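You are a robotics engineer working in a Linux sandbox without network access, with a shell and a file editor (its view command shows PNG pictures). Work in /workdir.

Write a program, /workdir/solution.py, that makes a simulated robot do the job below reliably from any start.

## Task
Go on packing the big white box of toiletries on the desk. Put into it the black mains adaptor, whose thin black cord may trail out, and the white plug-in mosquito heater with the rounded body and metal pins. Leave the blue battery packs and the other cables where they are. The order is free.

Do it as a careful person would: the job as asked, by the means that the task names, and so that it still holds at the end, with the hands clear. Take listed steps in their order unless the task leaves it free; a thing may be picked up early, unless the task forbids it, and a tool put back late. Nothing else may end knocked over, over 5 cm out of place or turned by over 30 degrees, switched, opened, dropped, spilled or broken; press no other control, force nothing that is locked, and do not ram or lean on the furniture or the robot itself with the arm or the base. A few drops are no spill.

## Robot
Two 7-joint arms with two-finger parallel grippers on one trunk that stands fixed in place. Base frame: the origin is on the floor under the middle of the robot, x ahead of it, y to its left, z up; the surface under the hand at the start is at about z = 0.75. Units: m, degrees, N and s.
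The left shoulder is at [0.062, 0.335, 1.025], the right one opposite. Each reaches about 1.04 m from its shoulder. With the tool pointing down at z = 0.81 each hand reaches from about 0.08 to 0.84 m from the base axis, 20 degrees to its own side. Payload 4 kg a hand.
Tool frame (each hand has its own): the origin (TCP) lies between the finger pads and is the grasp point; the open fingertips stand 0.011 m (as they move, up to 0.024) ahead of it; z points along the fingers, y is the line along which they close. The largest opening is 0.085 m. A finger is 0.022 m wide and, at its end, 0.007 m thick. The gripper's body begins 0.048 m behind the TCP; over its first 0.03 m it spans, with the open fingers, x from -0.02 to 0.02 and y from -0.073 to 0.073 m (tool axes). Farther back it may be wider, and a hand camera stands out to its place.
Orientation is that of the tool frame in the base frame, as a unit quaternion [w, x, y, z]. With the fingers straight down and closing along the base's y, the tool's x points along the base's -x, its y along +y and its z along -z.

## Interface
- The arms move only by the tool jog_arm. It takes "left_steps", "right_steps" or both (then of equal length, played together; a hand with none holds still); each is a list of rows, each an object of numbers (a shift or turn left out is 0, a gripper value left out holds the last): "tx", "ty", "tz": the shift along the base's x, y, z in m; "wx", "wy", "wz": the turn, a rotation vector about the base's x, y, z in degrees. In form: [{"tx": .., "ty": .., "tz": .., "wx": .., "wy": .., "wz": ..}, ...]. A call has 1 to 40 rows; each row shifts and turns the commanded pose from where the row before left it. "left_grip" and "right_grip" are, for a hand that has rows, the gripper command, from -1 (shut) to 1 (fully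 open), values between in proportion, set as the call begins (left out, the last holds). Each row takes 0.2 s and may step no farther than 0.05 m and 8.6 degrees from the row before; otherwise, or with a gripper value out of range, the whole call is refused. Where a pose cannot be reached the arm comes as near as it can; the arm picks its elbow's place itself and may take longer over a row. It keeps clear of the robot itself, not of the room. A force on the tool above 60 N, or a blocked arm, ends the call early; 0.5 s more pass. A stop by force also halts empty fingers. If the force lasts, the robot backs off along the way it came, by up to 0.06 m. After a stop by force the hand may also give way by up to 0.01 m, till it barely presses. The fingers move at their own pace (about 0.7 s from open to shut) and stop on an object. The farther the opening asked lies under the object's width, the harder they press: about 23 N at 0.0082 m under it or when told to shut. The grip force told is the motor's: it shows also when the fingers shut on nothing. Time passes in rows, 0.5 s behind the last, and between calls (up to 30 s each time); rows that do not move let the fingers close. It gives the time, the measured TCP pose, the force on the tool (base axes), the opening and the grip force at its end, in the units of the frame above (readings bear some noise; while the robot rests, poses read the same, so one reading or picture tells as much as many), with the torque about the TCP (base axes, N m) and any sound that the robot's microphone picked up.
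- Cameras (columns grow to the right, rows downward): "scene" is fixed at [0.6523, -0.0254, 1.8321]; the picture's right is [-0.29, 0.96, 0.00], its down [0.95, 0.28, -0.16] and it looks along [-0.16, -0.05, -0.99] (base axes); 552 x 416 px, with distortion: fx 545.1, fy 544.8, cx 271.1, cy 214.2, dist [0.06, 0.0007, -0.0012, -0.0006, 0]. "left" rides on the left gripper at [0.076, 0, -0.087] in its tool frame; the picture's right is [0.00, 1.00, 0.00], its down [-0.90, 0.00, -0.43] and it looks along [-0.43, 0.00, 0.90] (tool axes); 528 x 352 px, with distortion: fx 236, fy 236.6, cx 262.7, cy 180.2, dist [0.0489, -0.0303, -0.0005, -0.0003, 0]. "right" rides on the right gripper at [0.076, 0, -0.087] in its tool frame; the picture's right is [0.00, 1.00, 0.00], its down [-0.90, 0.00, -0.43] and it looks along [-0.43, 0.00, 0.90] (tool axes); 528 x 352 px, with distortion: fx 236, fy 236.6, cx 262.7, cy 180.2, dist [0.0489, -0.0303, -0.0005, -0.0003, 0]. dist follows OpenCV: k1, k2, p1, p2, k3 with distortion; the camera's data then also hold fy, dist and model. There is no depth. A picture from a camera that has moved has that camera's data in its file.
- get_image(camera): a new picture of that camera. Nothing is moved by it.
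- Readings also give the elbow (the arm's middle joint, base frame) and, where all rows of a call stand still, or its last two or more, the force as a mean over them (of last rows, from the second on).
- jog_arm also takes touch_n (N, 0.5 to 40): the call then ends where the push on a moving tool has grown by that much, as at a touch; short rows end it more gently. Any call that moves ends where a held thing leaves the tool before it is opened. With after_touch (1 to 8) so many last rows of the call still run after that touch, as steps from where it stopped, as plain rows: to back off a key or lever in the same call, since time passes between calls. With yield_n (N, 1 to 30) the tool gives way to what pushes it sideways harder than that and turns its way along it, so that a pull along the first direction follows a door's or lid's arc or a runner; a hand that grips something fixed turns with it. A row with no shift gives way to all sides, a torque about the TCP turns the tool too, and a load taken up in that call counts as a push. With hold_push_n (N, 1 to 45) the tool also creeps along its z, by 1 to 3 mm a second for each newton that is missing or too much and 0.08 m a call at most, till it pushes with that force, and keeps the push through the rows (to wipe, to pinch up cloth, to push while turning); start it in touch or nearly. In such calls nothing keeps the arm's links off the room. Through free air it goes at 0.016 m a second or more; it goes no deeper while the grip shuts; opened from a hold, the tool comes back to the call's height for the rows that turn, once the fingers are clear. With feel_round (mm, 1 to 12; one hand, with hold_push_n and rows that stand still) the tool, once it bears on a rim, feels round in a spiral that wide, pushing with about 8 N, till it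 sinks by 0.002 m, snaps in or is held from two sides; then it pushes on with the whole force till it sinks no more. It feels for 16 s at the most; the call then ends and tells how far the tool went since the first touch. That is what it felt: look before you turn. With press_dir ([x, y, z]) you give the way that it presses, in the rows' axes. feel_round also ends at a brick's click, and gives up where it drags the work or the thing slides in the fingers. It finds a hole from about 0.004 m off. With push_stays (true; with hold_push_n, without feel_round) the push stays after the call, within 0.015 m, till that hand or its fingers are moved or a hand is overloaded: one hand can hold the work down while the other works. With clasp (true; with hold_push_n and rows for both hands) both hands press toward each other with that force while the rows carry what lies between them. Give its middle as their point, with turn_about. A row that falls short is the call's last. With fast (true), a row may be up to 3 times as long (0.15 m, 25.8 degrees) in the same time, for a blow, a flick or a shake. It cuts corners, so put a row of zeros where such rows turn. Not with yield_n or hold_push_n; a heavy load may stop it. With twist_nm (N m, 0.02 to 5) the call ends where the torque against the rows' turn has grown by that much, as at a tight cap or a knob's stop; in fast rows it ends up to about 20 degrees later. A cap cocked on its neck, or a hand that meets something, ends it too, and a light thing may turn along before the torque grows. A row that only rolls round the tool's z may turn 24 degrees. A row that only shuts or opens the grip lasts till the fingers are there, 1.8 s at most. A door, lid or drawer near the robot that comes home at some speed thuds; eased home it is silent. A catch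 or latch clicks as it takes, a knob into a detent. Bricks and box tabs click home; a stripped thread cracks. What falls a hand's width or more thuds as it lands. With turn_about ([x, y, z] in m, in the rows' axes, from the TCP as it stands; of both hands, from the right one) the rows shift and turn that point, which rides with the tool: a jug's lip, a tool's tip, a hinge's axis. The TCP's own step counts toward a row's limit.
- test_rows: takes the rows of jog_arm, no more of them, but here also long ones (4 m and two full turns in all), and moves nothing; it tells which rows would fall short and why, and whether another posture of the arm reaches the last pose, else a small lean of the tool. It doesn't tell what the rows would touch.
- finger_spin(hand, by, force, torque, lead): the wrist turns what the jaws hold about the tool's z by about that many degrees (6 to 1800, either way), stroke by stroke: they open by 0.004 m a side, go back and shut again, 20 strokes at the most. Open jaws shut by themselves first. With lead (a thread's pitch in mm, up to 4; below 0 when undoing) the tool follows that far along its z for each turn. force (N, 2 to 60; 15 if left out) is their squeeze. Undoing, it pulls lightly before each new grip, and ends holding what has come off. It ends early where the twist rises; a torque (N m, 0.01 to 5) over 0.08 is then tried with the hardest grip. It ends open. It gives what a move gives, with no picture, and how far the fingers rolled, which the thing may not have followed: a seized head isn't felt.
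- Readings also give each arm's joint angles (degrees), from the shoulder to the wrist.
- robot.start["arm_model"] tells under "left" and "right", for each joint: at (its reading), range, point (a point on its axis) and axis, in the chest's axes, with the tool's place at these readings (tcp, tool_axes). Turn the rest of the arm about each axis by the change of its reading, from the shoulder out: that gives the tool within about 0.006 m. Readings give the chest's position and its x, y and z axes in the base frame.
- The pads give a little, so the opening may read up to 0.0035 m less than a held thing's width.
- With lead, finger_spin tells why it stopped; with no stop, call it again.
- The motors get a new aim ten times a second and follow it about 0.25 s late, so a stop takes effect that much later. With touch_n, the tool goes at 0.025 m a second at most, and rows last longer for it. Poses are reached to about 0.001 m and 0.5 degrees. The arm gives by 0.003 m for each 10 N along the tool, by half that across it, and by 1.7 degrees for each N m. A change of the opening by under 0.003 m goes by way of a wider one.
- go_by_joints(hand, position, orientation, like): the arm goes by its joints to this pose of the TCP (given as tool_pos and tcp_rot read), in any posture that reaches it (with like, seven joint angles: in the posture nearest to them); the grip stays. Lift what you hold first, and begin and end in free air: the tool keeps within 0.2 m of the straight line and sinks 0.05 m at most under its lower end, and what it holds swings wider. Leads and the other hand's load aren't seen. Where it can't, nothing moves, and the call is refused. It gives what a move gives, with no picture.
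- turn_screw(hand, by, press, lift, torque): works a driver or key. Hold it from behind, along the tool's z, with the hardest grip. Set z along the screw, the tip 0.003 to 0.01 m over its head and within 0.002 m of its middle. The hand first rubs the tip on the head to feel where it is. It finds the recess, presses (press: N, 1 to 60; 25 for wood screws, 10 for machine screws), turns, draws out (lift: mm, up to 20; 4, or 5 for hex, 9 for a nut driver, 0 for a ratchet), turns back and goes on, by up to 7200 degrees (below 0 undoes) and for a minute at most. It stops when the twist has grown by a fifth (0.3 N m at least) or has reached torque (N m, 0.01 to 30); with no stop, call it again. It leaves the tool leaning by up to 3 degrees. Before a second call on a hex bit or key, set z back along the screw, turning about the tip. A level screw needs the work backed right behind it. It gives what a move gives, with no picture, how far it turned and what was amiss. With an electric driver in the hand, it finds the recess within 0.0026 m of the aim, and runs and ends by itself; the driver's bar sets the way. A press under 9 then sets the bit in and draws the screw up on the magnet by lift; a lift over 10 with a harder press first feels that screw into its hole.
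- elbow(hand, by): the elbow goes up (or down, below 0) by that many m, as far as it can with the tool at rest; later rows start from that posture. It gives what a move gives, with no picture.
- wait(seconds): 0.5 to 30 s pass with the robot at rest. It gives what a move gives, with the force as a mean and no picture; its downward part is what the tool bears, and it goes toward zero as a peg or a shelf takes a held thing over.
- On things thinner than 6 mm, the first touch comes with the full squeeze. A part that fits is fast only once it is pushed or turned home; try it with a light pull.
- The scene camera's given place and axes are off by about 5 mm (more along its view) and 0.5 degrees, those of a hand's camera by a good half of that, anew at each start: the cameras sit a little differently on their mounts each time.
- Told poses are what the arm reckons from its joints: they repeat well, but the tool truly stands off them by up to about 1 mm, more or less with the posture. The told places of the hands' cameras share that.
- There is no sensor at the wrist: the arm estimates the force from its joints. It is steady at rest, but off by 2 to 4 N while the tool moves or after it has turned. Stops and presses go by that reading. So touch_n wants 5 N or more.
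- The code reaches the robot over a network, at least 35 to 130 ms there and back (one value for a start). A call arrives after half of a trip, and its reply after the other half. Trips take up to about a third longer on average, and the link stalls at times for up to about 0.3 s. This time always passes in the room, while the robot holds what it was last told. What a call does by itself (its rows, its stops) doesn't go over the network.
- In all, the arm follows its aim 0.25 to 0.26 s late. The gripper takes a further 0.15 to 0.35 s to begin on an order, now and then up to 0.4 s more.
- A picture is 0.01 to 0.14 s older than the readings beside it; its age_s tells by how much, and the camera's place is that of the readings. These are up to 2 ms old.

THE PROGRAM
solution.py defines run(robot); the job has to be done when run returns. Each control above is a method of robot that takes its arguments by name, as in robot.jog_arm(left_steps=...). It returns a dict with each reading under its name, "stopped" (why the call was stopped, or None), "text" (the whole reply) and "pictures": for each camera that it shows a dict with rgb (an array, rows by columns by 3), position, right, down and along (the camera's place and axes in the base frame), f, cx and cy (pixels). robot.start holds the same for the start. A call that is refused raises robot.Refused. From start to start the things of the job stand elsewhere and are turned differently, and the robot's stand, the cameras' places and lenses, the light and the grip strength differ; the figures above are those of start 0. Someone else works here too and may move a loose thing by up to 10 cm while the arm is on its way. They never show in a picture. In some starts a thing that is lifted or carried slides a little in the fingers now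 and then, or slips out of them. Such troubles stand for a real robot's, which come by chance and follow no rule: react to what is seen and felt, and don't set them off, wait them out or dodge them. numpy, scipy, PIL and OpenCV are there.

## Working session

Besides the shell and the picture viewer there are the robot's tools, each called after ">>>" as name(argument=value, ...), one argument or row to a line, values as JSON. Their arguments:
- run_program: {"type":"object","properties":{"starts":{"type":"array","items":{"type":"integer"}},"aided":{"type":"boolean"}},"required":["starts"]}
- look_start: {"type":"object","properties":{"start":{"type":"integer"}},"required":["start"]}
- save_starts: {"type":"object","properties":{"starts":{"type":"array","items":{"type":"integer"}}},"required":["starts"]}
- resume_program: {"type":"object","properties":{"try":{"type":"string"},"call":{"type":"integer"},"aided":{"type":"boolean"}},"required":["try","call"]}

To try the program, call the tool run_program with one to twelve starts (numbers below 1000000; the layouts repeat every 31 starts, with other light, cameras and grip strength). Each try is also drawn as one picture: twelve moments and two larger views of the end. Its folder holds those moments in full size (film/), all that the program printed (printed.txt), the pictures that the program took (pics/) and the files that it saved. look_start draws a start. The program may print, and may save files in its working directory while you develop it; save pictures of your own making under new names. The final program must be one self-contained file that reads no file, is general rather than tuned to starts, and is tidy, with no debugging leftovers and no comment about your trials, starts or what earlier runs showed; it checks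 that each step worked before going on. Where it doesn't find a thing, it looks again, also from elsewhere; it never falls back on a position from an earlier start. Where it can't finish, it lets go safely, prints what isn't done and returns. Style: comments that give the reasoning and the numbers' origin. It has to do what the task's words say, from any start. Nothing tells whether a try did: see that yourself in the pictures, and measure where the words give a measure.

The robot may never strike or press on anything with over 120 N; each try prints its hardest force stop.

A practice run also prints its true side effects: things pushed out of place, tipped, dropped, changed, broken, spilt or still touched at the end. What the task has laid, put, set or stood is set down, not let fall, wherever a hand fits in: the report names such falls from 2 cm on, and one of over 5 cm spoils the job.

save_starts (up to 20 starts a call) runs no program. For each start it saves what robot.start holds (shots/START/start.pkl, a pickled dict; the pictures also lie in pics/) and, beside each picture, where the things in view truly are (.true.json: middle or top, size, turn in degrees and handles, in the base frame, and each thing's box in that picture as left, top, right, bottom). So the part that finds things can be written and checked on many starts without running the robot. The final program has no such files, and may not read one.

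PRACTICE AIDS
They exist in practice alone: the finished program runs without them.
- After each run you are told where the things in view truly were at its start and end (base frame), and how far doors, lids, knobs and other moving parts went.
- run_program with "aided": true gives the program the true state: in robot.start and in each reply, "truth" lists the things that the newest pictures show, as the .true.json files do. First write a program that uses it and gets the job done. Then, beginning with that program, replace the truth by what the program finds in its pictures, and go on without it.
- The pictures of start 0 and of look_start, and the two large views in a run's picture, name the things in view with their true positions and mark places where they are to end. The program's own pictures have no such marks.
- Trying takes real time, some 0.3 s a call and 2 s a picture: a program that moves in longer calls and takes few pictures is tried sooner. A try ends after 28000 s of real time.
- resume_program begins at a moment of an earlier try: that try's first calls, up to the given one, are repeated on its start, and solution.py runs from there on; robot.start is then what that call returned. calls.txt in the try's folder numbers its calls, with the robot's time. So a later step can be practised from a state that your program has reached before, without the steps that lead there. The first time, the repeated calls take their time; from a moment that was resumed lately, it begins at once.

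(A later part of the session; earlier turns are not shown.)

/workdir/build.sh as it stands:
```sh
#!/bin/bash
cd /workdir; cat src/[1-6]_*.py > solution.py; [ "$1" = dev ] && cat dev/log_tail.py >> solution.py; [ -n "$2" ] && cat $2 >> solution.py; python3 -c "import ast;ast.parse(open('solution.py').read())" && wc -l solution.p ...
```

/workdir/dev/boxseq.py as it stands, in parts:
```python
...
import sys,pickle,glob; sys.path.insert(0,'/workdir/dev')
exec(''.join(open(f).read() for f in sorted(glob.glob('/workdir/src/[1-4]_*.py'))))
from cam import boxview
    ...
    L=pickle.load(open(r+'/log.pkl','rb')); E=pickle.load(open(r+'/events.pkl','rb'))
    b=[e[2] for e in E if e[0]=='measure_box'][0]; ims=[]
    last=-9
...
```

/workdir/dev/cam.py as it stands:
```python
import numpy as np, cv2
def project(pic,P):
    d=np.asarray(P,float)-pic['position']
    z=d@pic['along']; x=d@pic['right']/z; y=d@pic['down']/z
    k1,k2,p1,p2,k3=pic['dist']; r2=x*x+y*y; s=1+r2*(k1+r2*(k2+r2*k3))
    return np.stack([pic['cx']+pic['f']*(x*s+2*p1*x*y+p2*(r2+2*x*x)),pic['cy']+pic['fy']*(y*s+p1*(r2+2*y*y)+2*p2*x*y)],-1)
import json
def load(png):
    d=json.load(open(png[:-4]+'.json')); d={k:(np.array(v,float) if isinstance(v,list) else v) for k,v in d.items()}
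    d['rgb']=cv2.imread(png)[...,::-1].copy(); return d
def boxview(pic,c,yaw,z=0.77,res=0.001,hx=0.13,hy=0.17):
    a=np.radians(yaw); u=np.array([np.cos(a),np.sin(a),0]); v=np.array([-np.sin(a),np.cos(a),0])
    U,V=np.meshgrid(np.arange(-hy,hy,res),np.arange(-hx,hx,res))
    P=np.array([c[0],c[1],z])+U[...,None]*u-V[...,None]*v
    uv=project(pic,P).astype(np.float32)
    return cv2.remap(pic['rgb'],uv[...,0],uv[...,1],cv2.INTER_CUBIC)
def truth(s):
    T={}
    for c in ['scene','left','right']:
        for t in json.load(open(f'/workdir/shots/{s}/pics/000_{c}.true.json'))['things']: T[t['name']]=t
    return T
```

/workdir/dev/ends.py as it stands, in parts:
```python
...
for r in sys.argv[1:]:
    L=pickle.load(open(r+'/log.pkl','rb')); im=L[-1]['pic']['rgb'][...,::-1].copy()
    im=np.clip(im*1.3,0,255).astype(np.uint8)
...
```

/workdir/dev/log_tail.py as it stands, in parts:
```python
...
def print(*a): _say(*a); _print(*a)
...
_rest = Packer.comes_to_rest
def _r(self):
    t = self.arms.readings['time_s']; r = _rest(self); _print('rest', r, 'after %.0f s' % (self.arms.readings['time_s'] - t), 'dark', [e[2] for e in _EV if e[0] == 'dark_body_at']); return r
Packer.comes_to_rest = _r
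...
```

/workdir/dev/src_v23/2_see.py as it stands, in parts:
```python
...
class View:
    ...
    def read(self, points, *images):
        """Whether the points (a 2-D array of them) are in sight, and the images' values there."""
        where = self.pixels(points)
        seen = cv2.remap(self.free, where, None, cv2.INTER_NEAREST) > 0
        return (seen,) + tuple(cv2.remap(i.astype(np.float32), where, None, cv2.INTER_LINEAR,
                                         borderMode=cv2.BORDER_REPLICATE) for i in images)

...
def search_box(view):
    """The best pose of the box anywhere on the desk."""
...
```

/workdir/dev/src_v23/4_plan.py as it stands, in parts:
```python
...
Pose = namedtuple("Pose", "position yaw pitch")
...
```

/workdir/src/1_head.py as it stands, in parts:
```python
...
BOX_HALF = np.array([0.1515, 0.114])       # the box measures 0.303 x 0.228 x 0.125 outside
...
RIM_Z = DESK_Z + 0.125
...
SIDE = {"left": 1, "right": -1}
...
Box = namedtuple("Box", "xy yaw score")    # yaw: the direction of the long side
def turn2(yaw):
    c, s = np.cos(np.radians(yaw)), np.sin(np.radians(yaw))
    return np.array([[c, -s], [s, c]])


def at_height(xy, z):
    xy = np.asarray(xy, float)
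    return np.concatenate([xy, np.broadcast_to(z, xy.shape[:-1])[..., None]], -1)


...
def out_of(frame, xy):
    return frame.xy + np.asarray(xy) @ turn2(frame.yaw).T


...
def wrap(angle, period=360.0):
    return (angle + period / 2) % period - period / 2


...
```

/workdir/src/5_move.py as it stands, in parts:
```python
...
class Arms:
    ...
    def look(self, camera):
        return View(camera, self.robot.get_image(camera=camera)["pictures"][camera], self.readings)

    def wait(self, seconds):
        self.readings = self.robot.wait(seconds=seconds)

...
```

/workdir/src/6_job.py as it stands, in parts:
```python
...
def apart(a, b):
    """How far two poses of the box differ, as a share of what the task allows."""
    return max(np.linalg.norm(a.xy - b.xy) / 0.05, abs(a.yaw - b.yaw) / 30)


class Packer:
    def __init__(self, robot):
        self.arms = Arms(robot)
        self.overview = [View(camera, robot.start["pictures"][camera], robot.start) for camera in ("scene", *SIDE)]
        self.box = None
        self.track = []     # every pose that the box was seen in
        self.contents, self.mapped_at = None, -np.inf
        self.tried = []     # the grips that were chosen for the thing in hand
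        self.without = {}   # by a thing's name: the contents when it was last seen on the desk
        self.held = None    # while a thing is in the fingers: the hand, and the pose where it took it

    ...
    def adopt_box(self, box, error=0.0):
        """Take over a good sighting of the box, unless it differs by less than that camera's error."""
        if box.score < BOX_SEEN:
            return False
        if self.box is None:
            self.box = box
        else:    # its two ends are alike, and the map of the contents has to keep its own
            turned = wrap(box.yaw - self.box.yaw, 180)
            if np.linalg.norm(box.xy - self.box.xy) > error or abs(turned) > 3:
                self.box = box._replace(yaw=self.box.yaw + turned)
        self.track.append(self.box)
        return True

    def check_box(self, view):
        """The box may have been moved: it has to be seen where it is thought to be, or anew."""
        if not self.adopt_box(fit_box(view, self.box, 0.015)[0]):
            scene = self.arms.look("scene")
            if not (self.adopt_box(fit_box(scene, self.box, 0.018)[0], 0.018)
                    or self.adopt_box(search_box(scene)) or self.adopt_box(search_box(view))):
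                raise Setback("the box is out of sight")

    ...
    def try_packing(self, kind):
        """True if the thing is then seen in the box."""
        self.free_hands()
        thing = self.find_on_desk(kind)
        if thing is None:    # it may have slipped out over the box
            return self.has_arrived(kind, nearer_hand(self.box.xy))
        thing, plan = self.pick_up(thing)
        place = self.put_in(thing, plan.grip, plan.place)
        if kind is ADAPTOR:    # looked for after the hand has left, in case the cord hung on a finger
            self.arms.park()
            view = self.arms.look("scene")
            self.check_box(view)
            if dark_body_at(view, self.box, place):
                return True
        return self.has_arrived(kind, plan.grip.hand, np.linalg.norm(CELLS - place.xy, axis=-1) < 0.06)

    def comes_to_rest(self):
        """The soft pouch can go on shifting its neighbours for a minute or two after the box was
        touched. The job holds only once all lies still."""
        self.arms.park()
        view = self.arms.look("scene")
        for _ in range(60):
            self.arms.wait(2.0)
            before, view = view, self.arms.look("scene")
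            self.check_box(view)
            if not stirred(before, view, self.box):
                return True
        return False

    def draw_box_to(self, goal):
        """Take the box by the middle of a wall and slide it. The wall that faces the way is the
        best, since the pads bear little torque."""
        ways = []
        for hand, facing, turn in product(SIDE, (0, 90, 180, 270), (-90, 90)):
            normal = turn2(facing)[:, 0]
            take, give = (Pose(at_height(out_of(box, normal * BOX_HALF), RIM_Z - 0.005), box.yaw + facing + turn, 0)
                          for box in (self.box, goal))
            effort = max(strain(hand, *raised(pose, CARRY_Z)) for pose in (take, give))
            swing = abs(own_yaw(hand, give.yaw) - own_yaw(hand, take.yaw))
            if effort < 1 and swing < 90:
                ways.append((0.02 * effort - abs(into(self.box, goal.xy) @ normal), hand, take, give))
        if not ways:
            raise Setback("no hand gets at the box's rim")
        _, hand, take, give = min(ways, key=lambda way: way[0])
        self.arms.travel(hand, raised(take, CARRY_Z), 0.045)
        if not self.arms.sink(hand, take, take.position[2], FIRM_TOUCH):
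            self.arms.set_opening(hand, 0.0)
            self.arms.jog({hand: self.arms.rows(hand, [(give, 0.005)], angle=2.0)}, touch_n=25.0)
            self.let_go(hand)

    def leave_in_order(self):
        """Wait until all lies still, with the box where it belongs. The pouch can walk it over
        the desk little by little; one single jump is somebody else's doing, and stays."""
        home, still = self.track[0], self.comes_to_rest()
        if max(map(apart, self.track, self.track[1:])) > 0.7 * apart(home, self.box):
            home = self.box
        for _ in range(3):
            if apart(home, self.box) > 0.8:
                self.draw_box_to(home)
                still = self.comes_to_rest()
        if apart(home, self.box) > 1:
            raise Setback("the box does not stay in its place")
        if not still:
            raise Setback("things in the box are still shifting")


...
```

View /workdir/dev/a.png

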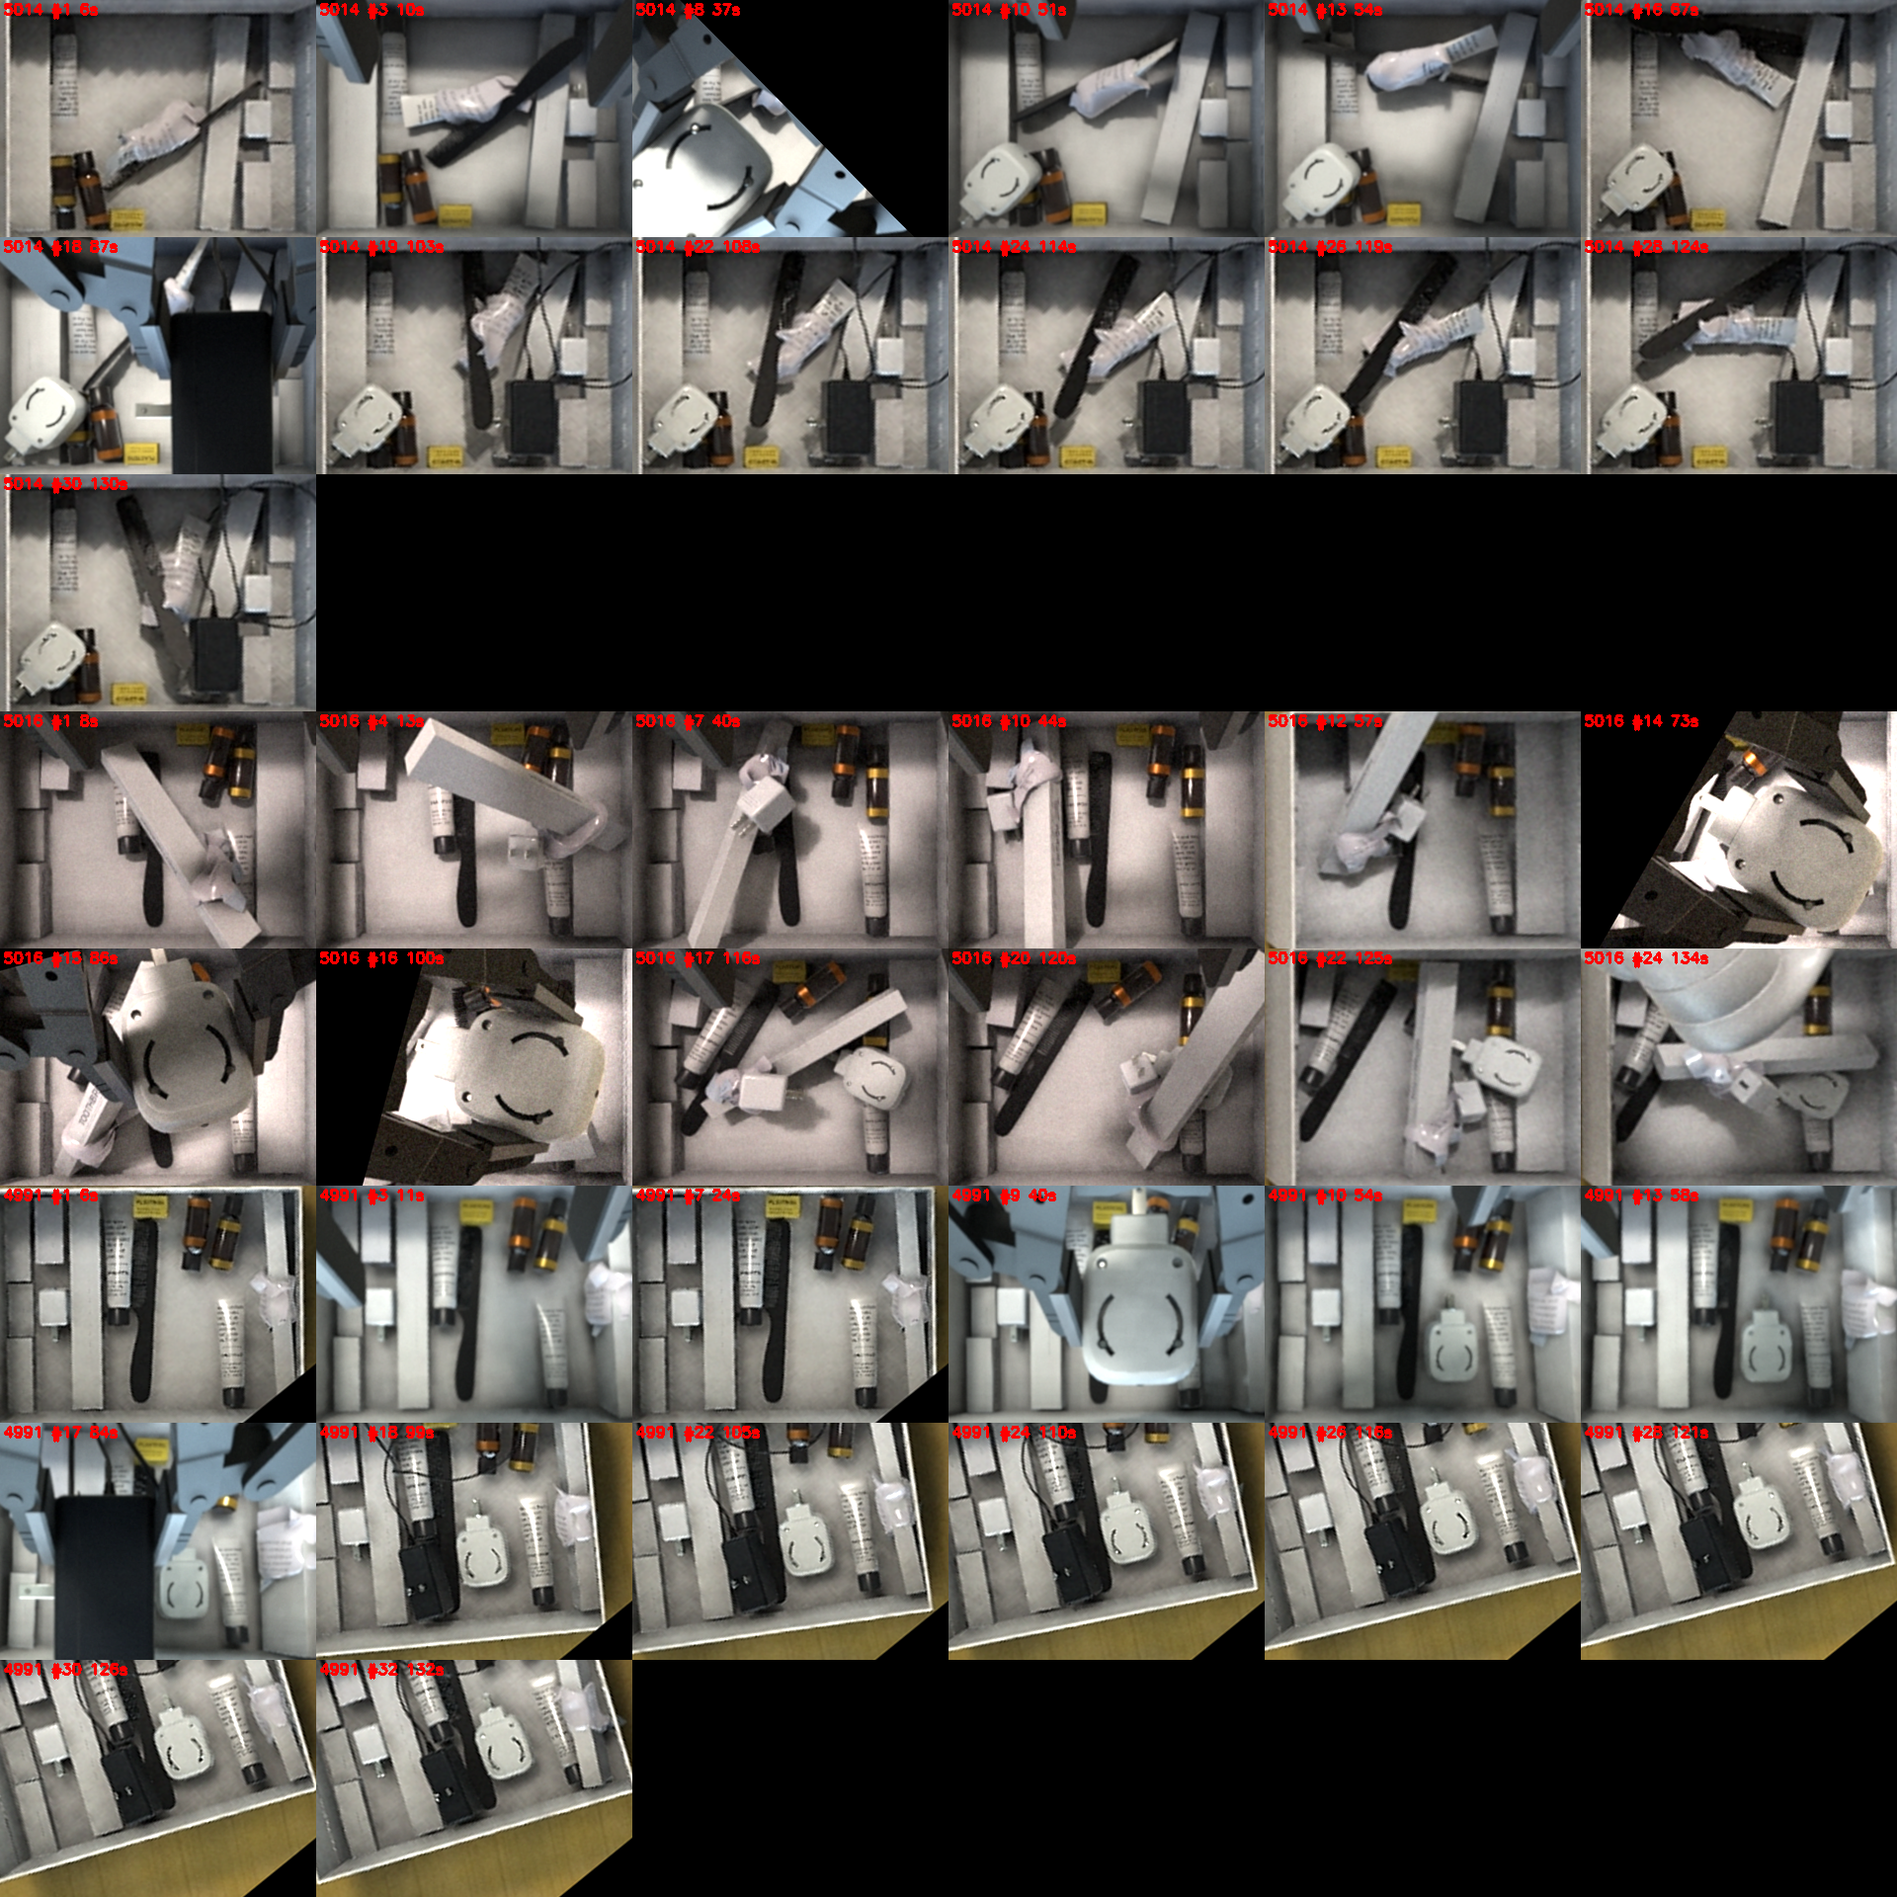

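```bash
cd /workdir && cat dev/stats.py; cat runs/027_start5019/printed.txt; for d in runs/0{1[2-9],2[0-9]}_*; do n=${d##*start}; r=$(grep -h "^rest" $d/printed.txt 2>/dev/null | cut -d' ' -f2-5 | tr '\n' ';'); [ -n "$r" ] && echo "$((n%31)) $d $r"; done | sort -n | awk '{printf "%s\n",$0}'
```

```text
import sys,pickle,glob,re,numpy as np,os
for r in sys.argv[1:]:
    E=pickle.load(open(r+'/events.pkl','rb')); o=r.split('/')[-1].ljust(16)
    txt=open(r+('/log.txt' if os.path.exists(r+'/log.txt') else '/printed.txt')).read()
    for k in ('mosquito heater','mains adaptor'):
        g=[e[2] for e in E if e[0]=='guess_thing' and e[2]['kind']==k][0]
        f=[e[2] for e in E if e[0] in('find_thing','see_again') and e[2]['kind']==k]
        o+=' | %s moved %2.0f minscore %.2f'%(k[:5],1000*max(np.linalg.norm(t['xy']-g['xy']) for t in f),min(t['score'] for t in f))
    P=[e[2] for e in E if e[0]=='put_in']; G=[e[2] for e in E if e[0]=='pick_up']
    z=[float(m.group(1)) for m in re.finditer(r'set_opening<let_go<put_in\s+\[\s*\S+\s+\S+\s+([\d.]+)',txt)]
    for p,g,zz in zip(P,G[-len(P):] if len(G)>len(P) else G,z):
        o+=' | c%.1f h%2.0f land %+3.0f'%(p['cost'],p['height']*1000,1000*(zz-0.753-p['height']-g[1][1]['offset'][2]))
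    print(o)
The mosquito heater lies in the box.
The mains adaptor lies in the box.
rest False after 171 s dark [np.True_]
Not done: no hand gets at the box's rim.
0 runs/018_start403 True after 3 s;
0 runs/021_start403 True after 3 s;True after 5 s;
0 runs/022_start403 True after 3 s;
0 runs/027_start4991 True after 162 s;True after 5 s;
2 runs/018_start405 True after 5 s;
2 runs/027_start4993 True after 3 s;
5 runs/018_start408 True after 3 s;
5 runs/027_start4996 True after 3 s;
8 runs/027_start4999 True after 3 s;
9 runs/023_start1001 True after 3 s;
10 runs/022_start1002 True after 3 s;
10 runs/023_start1002 True after 3 s;
11 runs/022_start1003 True after 3 s;
11 runs/027_start5002 True after 3 s;
12 runs/018_start415 True after 12 s;
12 runs/022_start1004 True after 14 s;
13 runs/018_start416 True after 24 s;
13 runs/022_start1005 True after 3 s;
14 runs/018_start417 True after 8 s;
14 runs/022_start1006 True after 3 s;
14 runs/027_start5005 True after 9 s;
15 runs/022_start1007 True after 14 s;
16 runs/022_start1008 True after 3 s;
16 runs/023_start1008 True after 3 s;
17 runs/022_start1009 True after 3 s;
17 runs/027_start5008 True after 3 s;
18 runs/018_start421 True after 3 s;
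18 runs/022_start421 True after 3 s;
19 runs/023_start1011 True after 3 s;
19 runs/027_start5010 True after 3 s;
20 runs/023_start1012 True after 25 s;
21 runs/023_start1013 True after 35 s;
21 runs/027_start5012 True after 3 s;
22 runs/018_start425 True after 16 s;
22 runs/023_start1014 True after 3 s;
23 runs/018_start426 False after 156 s;
23 runs/023_start1015 True after 19 s;
23 runs/027_start5014 False after 160 s;
24 runs/023_start1016 True after 3 s;
25 runs/018_start428 True after 3 s;
25 runs/022_start428 False after 162 s;
25 runs/023_start1017 True after 3 s;
25 runs/023_start428 True after 6 s;
25 runs/027_start5016 False after 171 s;
26 runs/018_start429 True after 29 s;
26 runs/023_start1018 True after 3 s;
28 runs/027_start5019 False after 171 s;
29 runs/018_start432 True after 59 s;
```

```bash
cd /workdir && cat dev/ends.py; cat > dev/after.py <<'E'
# the first scene picture after the adaptor went in, top-down round the box
import sys,pickle,glob; sys.path.insert(0,'/workdir/dev')
exec(''.join(open(f).read() for f in sorted(glob.glob('/workdir/src/[1-4]_*.py'))))
from cam import boxview
ims=[]
for r in sys.argv[1:]:
    L=pickle.load(open(r+'/log.pkl','rb')); E=pickle.load(open(r+'/events.pkl','rb'))
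    b=[e[2] for e in E if e[0]=='measure_box'][0]
    d=[e[1] for e in E if e[0]=='dark_body_at']
    if not d: continue
    l=L[d[-1]-1]; p={k:(np.array(v) if isinstance(v,list) else v) for k,v in l['pic'].items()}
    yaw=b['yaw'] if abs(wrap(b['yaw']-90))<90 else b['yaw']+180
    im=boxview(p,b['xy']+[-0.05,0],yaw,0.80,0.0012,0.18,0.228)[...,::-1]
    im=np.clip(im*(170/np.percentile(im,80)),0,255).astype(np.uint8).copy()
    rest=[x for x in open(r+'/printed.txt') if x.startswith('rest')]
    cv2.putText(im,'%s %s'%(r.split('start')[-1],rest[0][5:22] if rest else ''),(3,14),0,0.5,(0,0,255),2); ims.append(im)
while len(ims)%5: ims.append(ims[0]*0)
cv2.imwrite('dev/a.png',np.vstack([np.hstack(ims[i:i+5]) for i in range(0,len(ims),5)]))
E
python3 dev/after.py runs/027_* runs/018_* runs/022_start100[3-9]
```

```text
import sys,pickle,cv2,numpy as np
ims=[]
for r in sys.argv[1:]:
    L=pickle.load(open(r+'/log.pkl','rb')); im=L[-1]['pic']['rgb'][...,::-1].copy()
    im=np.clip(im*1.3,0,255).astype(np.uint8)
    cv2.putText(im,r.split('/')[-1],(5,20),0,0.6,(0,0,255),2); ims.append(im)
n=3
while len(ims)%n: ims.append(np.zeros_like(ims[0]))
cv2.imwrite('dev/a.png',np.vstack([np.hstack(ims[i:i+n]) for i in range(0,len(ims),n)]))
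```

View /workdir/dev/a.png

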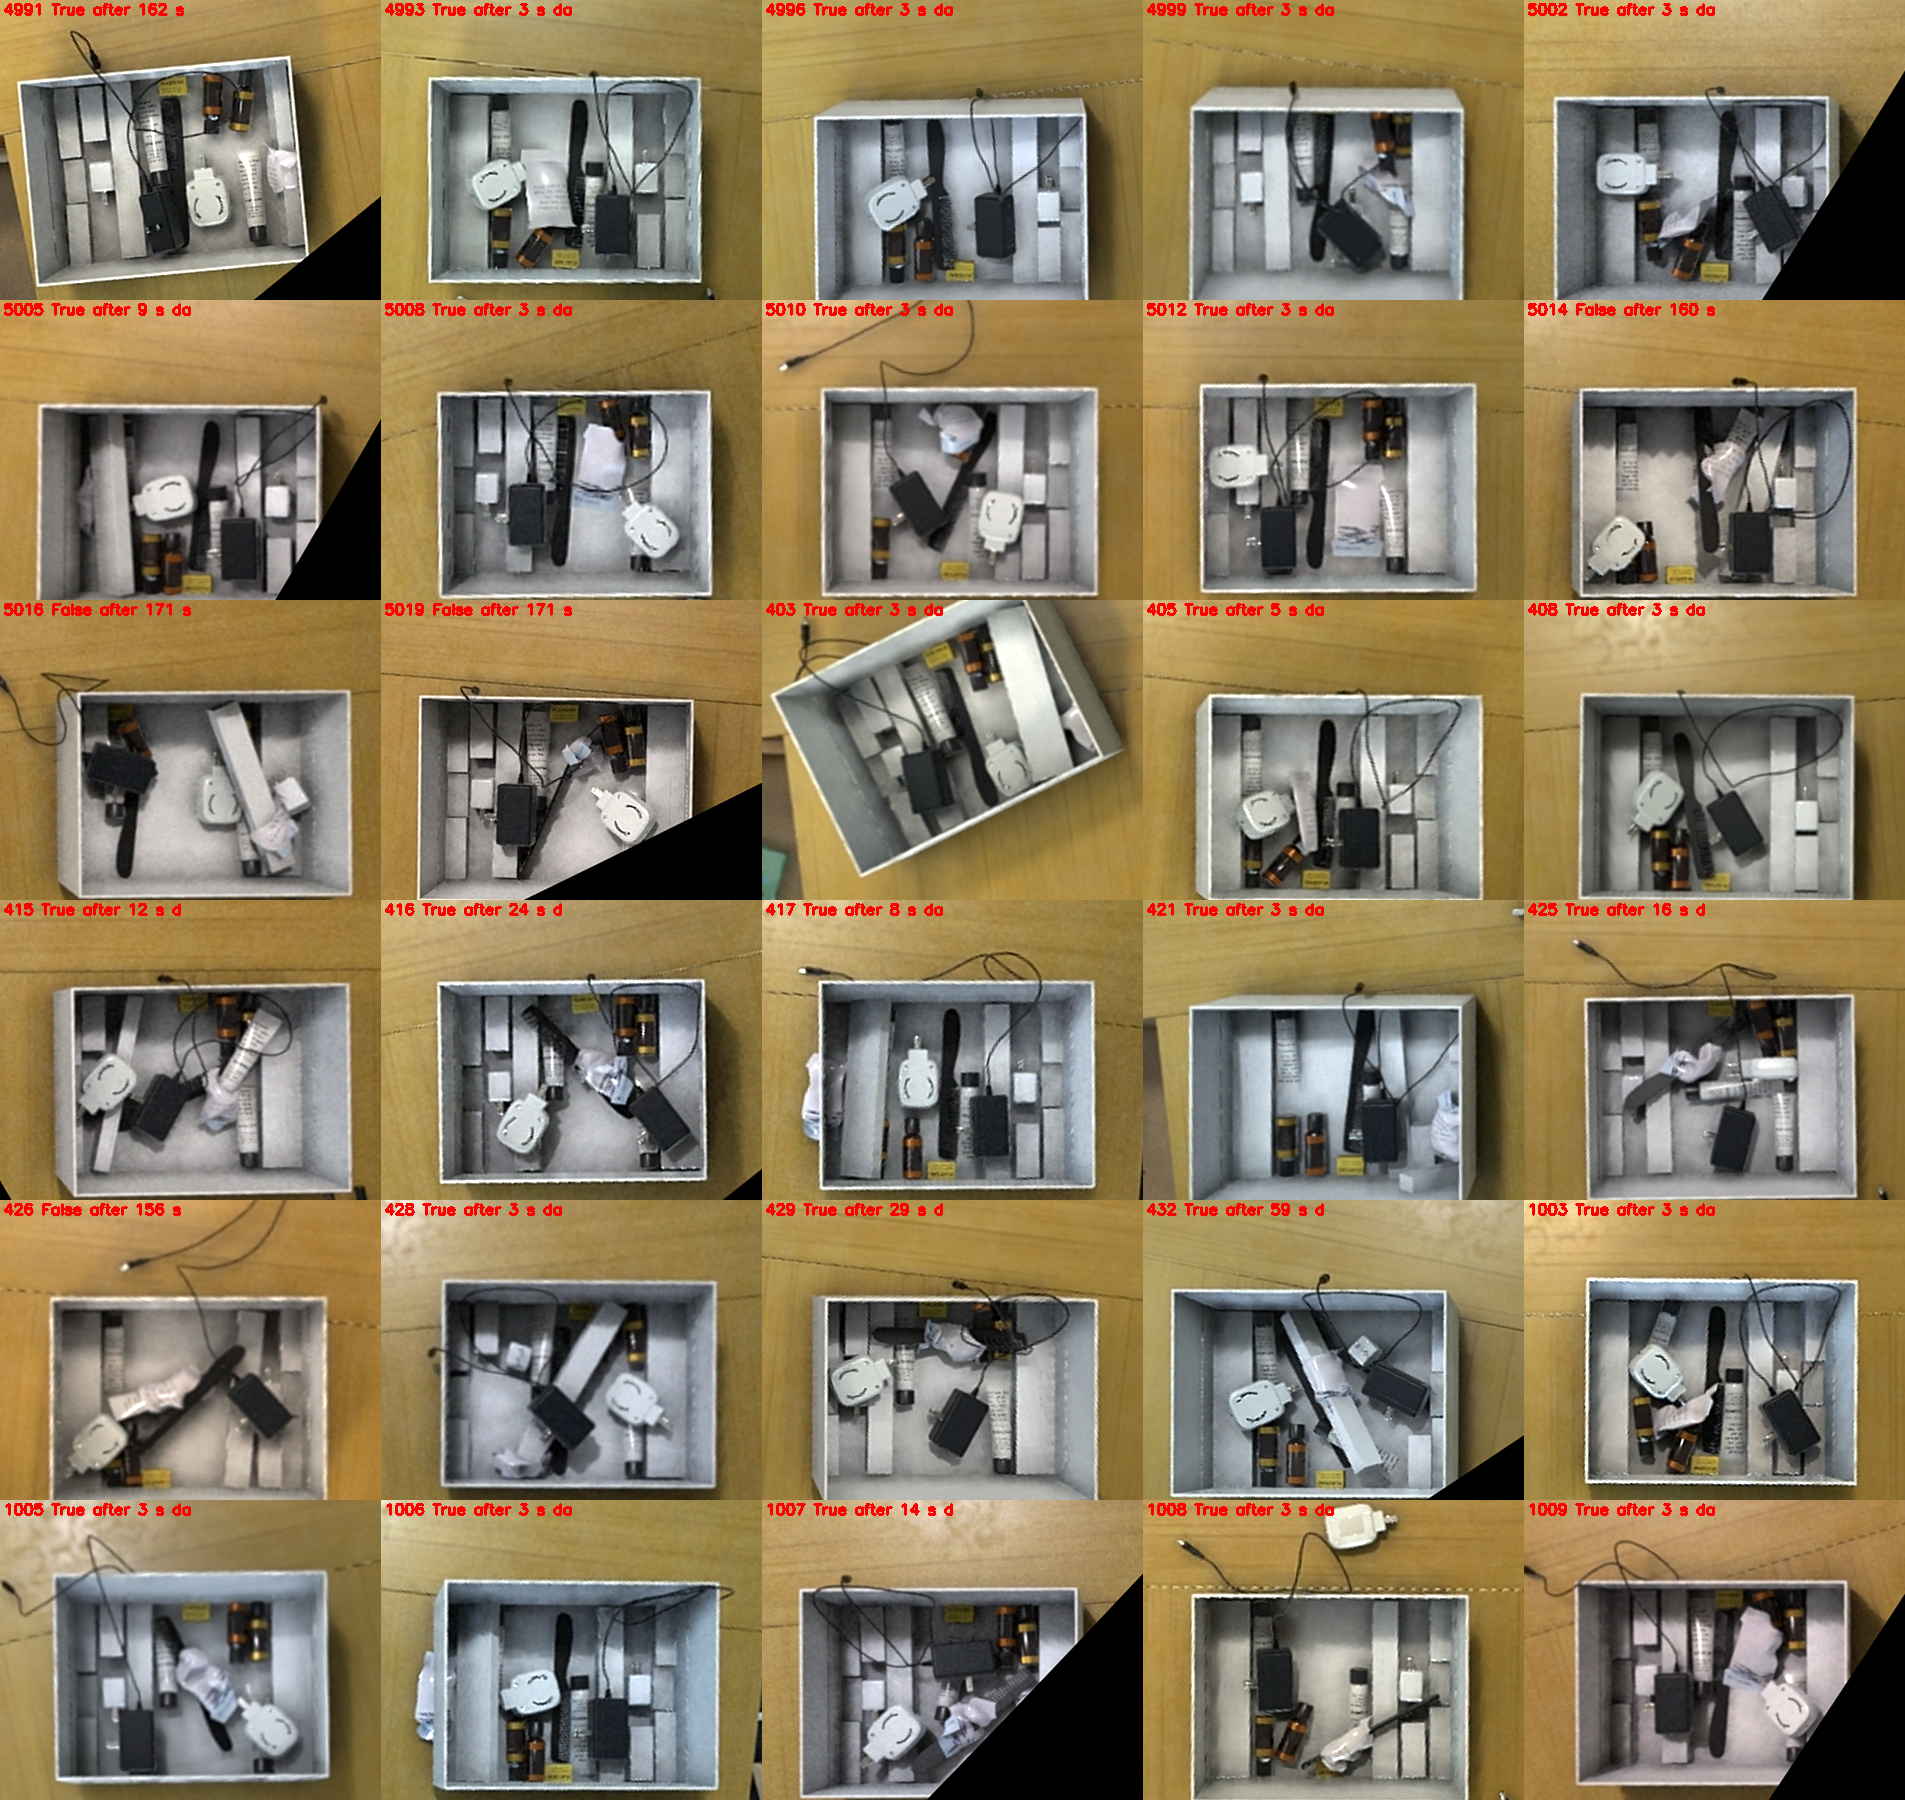

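```bash
cd /workdir && python3 - <<'E'
p='src/6_job.py'; s=open(p).read()
s=s.replace('''    def comes_to_rest(self):
''','''    def comes_to_rest(self, looks):
''').replace('''        for _ in range(60):
            self.arms.wait(2.0)''','''        for _ in range(looks):
            self.arms.wait(2.0)''')
s=s.replace('''        for hand, facing, turn in product(SIDE, (0, 90, 180, 270), (-90, 90)):
            normal = turn2(facing)[:, 0]
            take, give = (Pose(at_height(out_of(box, normal * BOX_HALF), RIM_Z - 0.005), box.yaw + facing + turn, 0)
                          for box in (self.box, goal))''','''        for hand, facing, turn, pitch in product(SIDE, (0, 90, 180, 270), (-90, 90), (0, 25)):
            normal = turn2(facing)[:, 0]
            take, give = (Pose(at_height(out_of(box, normal * BOX_HALF), RIM_Z - 0.005), box.yaw + facing + turn, pitch)
                          for box in (self.box, goal))''')
s=s.replace('''self.track[0], self.comes_to_rest()''','''self.track[0], self.comes_to_rest(45)''')
s=s.replace('''        for _ in range(3):
            if apart(home, self.box) > 0.8:
                self.draw_box_to(home)
                still = self.comes_to_rest()''','''        for looks in (12, 4, 2):    # ever less time for it to wander off again
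            if apart(home, self.box) > 0.8:
                self.draw_box_to(home)
                still = self.comes_to_rest(looks)''')
open(p,'w').write(s)
p='dev/log_tail.py'; s=open(p).read()
s=s.replace("def _r(self):","def _r(self, *a):").replace("r = _rest(self);","r = _rest(self, *a);")
open(p,'w').write(s)
E
cat > dev/probe.py <<'E'

def _run(robot):
    p = Packer(robot)
    p.adopt_box(search_box(p.arms.look('scene')))
    home = Box(np.array([0.787,-0.047]), p.box.yaw + wrap(94 - p.box.yaw, 180), 1)
    for _ in range(2):
        print(p.box, apart(home, p.box))
        if apart(home, p.box) < 0.4: break
        p.draw_box_to(home); p.comes_to_rest(2)
    print(p.box, apart(home, p.box))
Packer.__init__ = (lambda f: lambda self, robot: (setattr(robot, 'start', dict(robot.start, pictures={c: robot.get_image(camera=c)['pictures'][c] for c in ('scene','left','right')})), f(self, robot))[1])(Packer.__init__)
E
./build.sh dev dev/probe.py; sed -n 95,104p runs/027_start5019/calls.txt; grep "\* box" runs/027_start5019/log.txt | awk 'NR%4==1' | cut -c1-70
```

```text
1243 solution.py
95 154.3 s get_image
96 157.1 s wait
97 157.2 s get_image
98 159.9 s wait
99 160.1 s get_image
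100 162.8 s wait
101 162.9 s get_image
102 165.6 s wait
103 165.7 s get_image
104 168.4 s wait
 * box Box([ 0.7885 -0.0475] 94.3 s=0.97) True
 * box Box([ 0.787  -0.0462] 94.7 s=0.87) True
 * box Box([ 0.7895 -0.0482] 94.7 s=0.96) True
 * box Box([ 0.7878 -0.0458] 94.9 s=0.96) True
 * box Box([ 0.7992 -0.0438] 91.9 s=0.89) True
 * box Box([ 0.8092 -0.0082] 88.7 s=0.95) True
 * box Box([ 0.8087 -0.0067] 88.1 s=0.95) True
 * box Box([ 0.8037 -0.0037] 86.4 s=0.95) True
 * box Box([ 0.8052 -0.0047] 85.6 s=0.91) True
 * box Box([0.8037 0.0068] 84.5 s=0.96) True
 * box Box([0.8112 0.0043] 85.3 s=0.90) True
 * box Box([0.8082 0.0078] 84.2 s=0.91) True
 * box Box([0.8063 0.0083] 83.7 s=0.92) True
 * box Box([0.8078 0.0093] 83.5 s=0.92) True
 * box Box([0.8063 0.0028] 84.5 s=0.93) True
 * box Box([0.8068 0.0013] 85.1 s=0.93) True
 * box Box([ 0.8092 -0.0022] 86.4 s=0.94) True
 * box Box([0.8058 0.0013] 85.0 s=0.93) True
 * box Box([0.8032 0.0043] 83.4 s=0.93) True
```

```bash
cd /workdir && python3 - <<'E'
p='src/6_job.py'; s=open(p).read()
s=s.replace('''        self.box = None
        self.track = []     # every pose that the box was seen in
''','''        self.box = None
        self.home = None    # the pose that the box belongs in
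''')
old=s[s.index("        if self.box is None:\n            self.box = box\n"):s.index("    def check_box")]
s=s.replace(old,'''        if self.box is None:
            self.box = self.home = box
        # Its two ends are alike, and the map of the contents has to keep its own.
        box = box._replace(yaw=self.box.yaw + wrap(box.yaw - self.box.yaw, 180))
        if apart(box, self.box) > 0.9:    # so far at one go, it is somebody else's doing, and stays
            self.home = box
        if np.linalg.norm(box.xy - self.box.xy) > error or abs(box.yaw - self.box.yaw) > 3:
            self.box = box
        return True

''')
old=s[s.index('        """Wait until all lies still'):s.index("        for looks in (12")]
s=s.replace(old,'''        """Wait until all lies still, with the box where it belongs: the pouch can walk it over
        the desk little by little."""
        home, still = self.home, self.comes_to_rest(45)
''')
open(p,'w').write(s)
E
grep -n "track" src/*.py dev/log_tail.py dev/inject.py; ./build.sh dev dev/probe.py
```

```text
1242 solution.py
```

>>> resume_program(
  try="027_start5019",
  call=104,
)

```text
start 5019: the program ran to its end; ended at 195 s after 17 calls; force stops 0; side effects: comb tipped; picture: runs/028_start5019/film.png
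truly, at the start (base frame, m): black mains adaptor middle [0.564, -0.144, 0.765], turned -92.0 degrees; big white box middle [0.787, -0.047, 0.812], turned 94.0 degrees; white plug-in mosquito heater middle [0.58, 0.158, 0.764], turned -90.0 degrees; black cord of the mains adaptor middle [0.474, -0.147, 0.756]; barrel plug of the mains adaptor middle [0.562, -0.353, 0.754], turned -169.0 degrees
truly, at the end (base frame, m): black mains adaptor middle [0.854, -0.059, 0.773], turned 6.0 degrees; big white box middle [0.788, -0.043, 0.817], turned 94.0 degrees; white plug-in mosquito heater middle [0.801, 0.028, 0.777], turned -94.0 degrees
truly, parts that move: red switch of the socket block turns from -12 (shut) to 12 (open) degrees: -12 at the start, -12 to -12 on the way, -12 at the end
Box(xy=array([0.806, 0.007]), yaw=np.float64(84.7), score=np.float64(0.9560686747233073)) 1.144901742508937
rest False after 9 s dark []
Box(xy=array([ 0.7915, -0.044 ]), yaw=np.float64(94.1), score=np.float64(0.917537488435444)) 0.10816653826391884
Box(xy=array([ 0.7915, -0.044 ]), yaw=np.float64(94.1), score=np.float64(0.917537488435444)) 0.10816653826391884
```

```bash
cd /workdir && cat > dev/triple.py <<'E'
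import sys,pickle,glob; sys.path.insert(0,'/workdir/dev')
exec(''.join(open(f).read() for f in sorted(glob.glob('/workdir/src/[1-4]_*.py'))))
from cam import boxview
ims=[]
for r in sys.argv[1:]:
    L=pickle.load(open(r+'/log.pkl','rb')); E=pickle.load(open(r+'/events.pkl','rb'))
    M=[e for e in E if e[0]=='measure_box']; d=[e[1] for e in E if e[0]=='dark_body_at']
    if not d or len(M)<2: continue
    rest=[x for x in open(r+'/printed.txt') if x.startswith('rest')]
    row=[]
    for i,b in ((M[0][1]-1,M[0][2]),(M[1][1]-1,M[1][2]),(d[-1]-1,M[-1][2])):
        l=L[i]; p={k:(np.array(v) if isinstance(v,list) else v) for k,v in l['pic'].items()}
        yaw=b['yaw'] if abs(wrap(b['yaw']-90))<90 else b['yaw']+180
        im=boxview(p,b['xy'],yaw,0.77,0.0014,0.112,0.147)[...,::-1]
        im=np.clip(im*(170/np.percentile(im,80)),0,255).astype(np.uint8).copy(); row.append(im)
    im=np.hstack(row+[row[0][:,:8]*0]); n=int(r.split('start')[-1])
    cv2.putText(im,'%d (L%d) %s'%(n,n%31,rest[0][5:22] if rest else ''),(3,14),0,0.5,(0,0,255),2); ims.append(im)
while len(ims)%3: ims.append(ims[0]*0)
cv2.imwrite('dev/a.png',np.vstack([np.hstack(ims[i:i+3]) for i in range(0,len(ims),3)]))
E
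python3 dev/triple.py runs/027_* runs/018_* runs/022_start100[2-79] runs/017_* 2>&1 | tail -3
```

```text
    L=pickle.load(open(r+'/log.pkl','rb')); E=pickle.load(open(r+'/events.pkl','rb'))
                  ~~~~^^^^^^^^^^^^^^^^^^^
FileNotFoundError: [Errno 2] No such file or directory: 'runs/017_start29/log.pkl'
```

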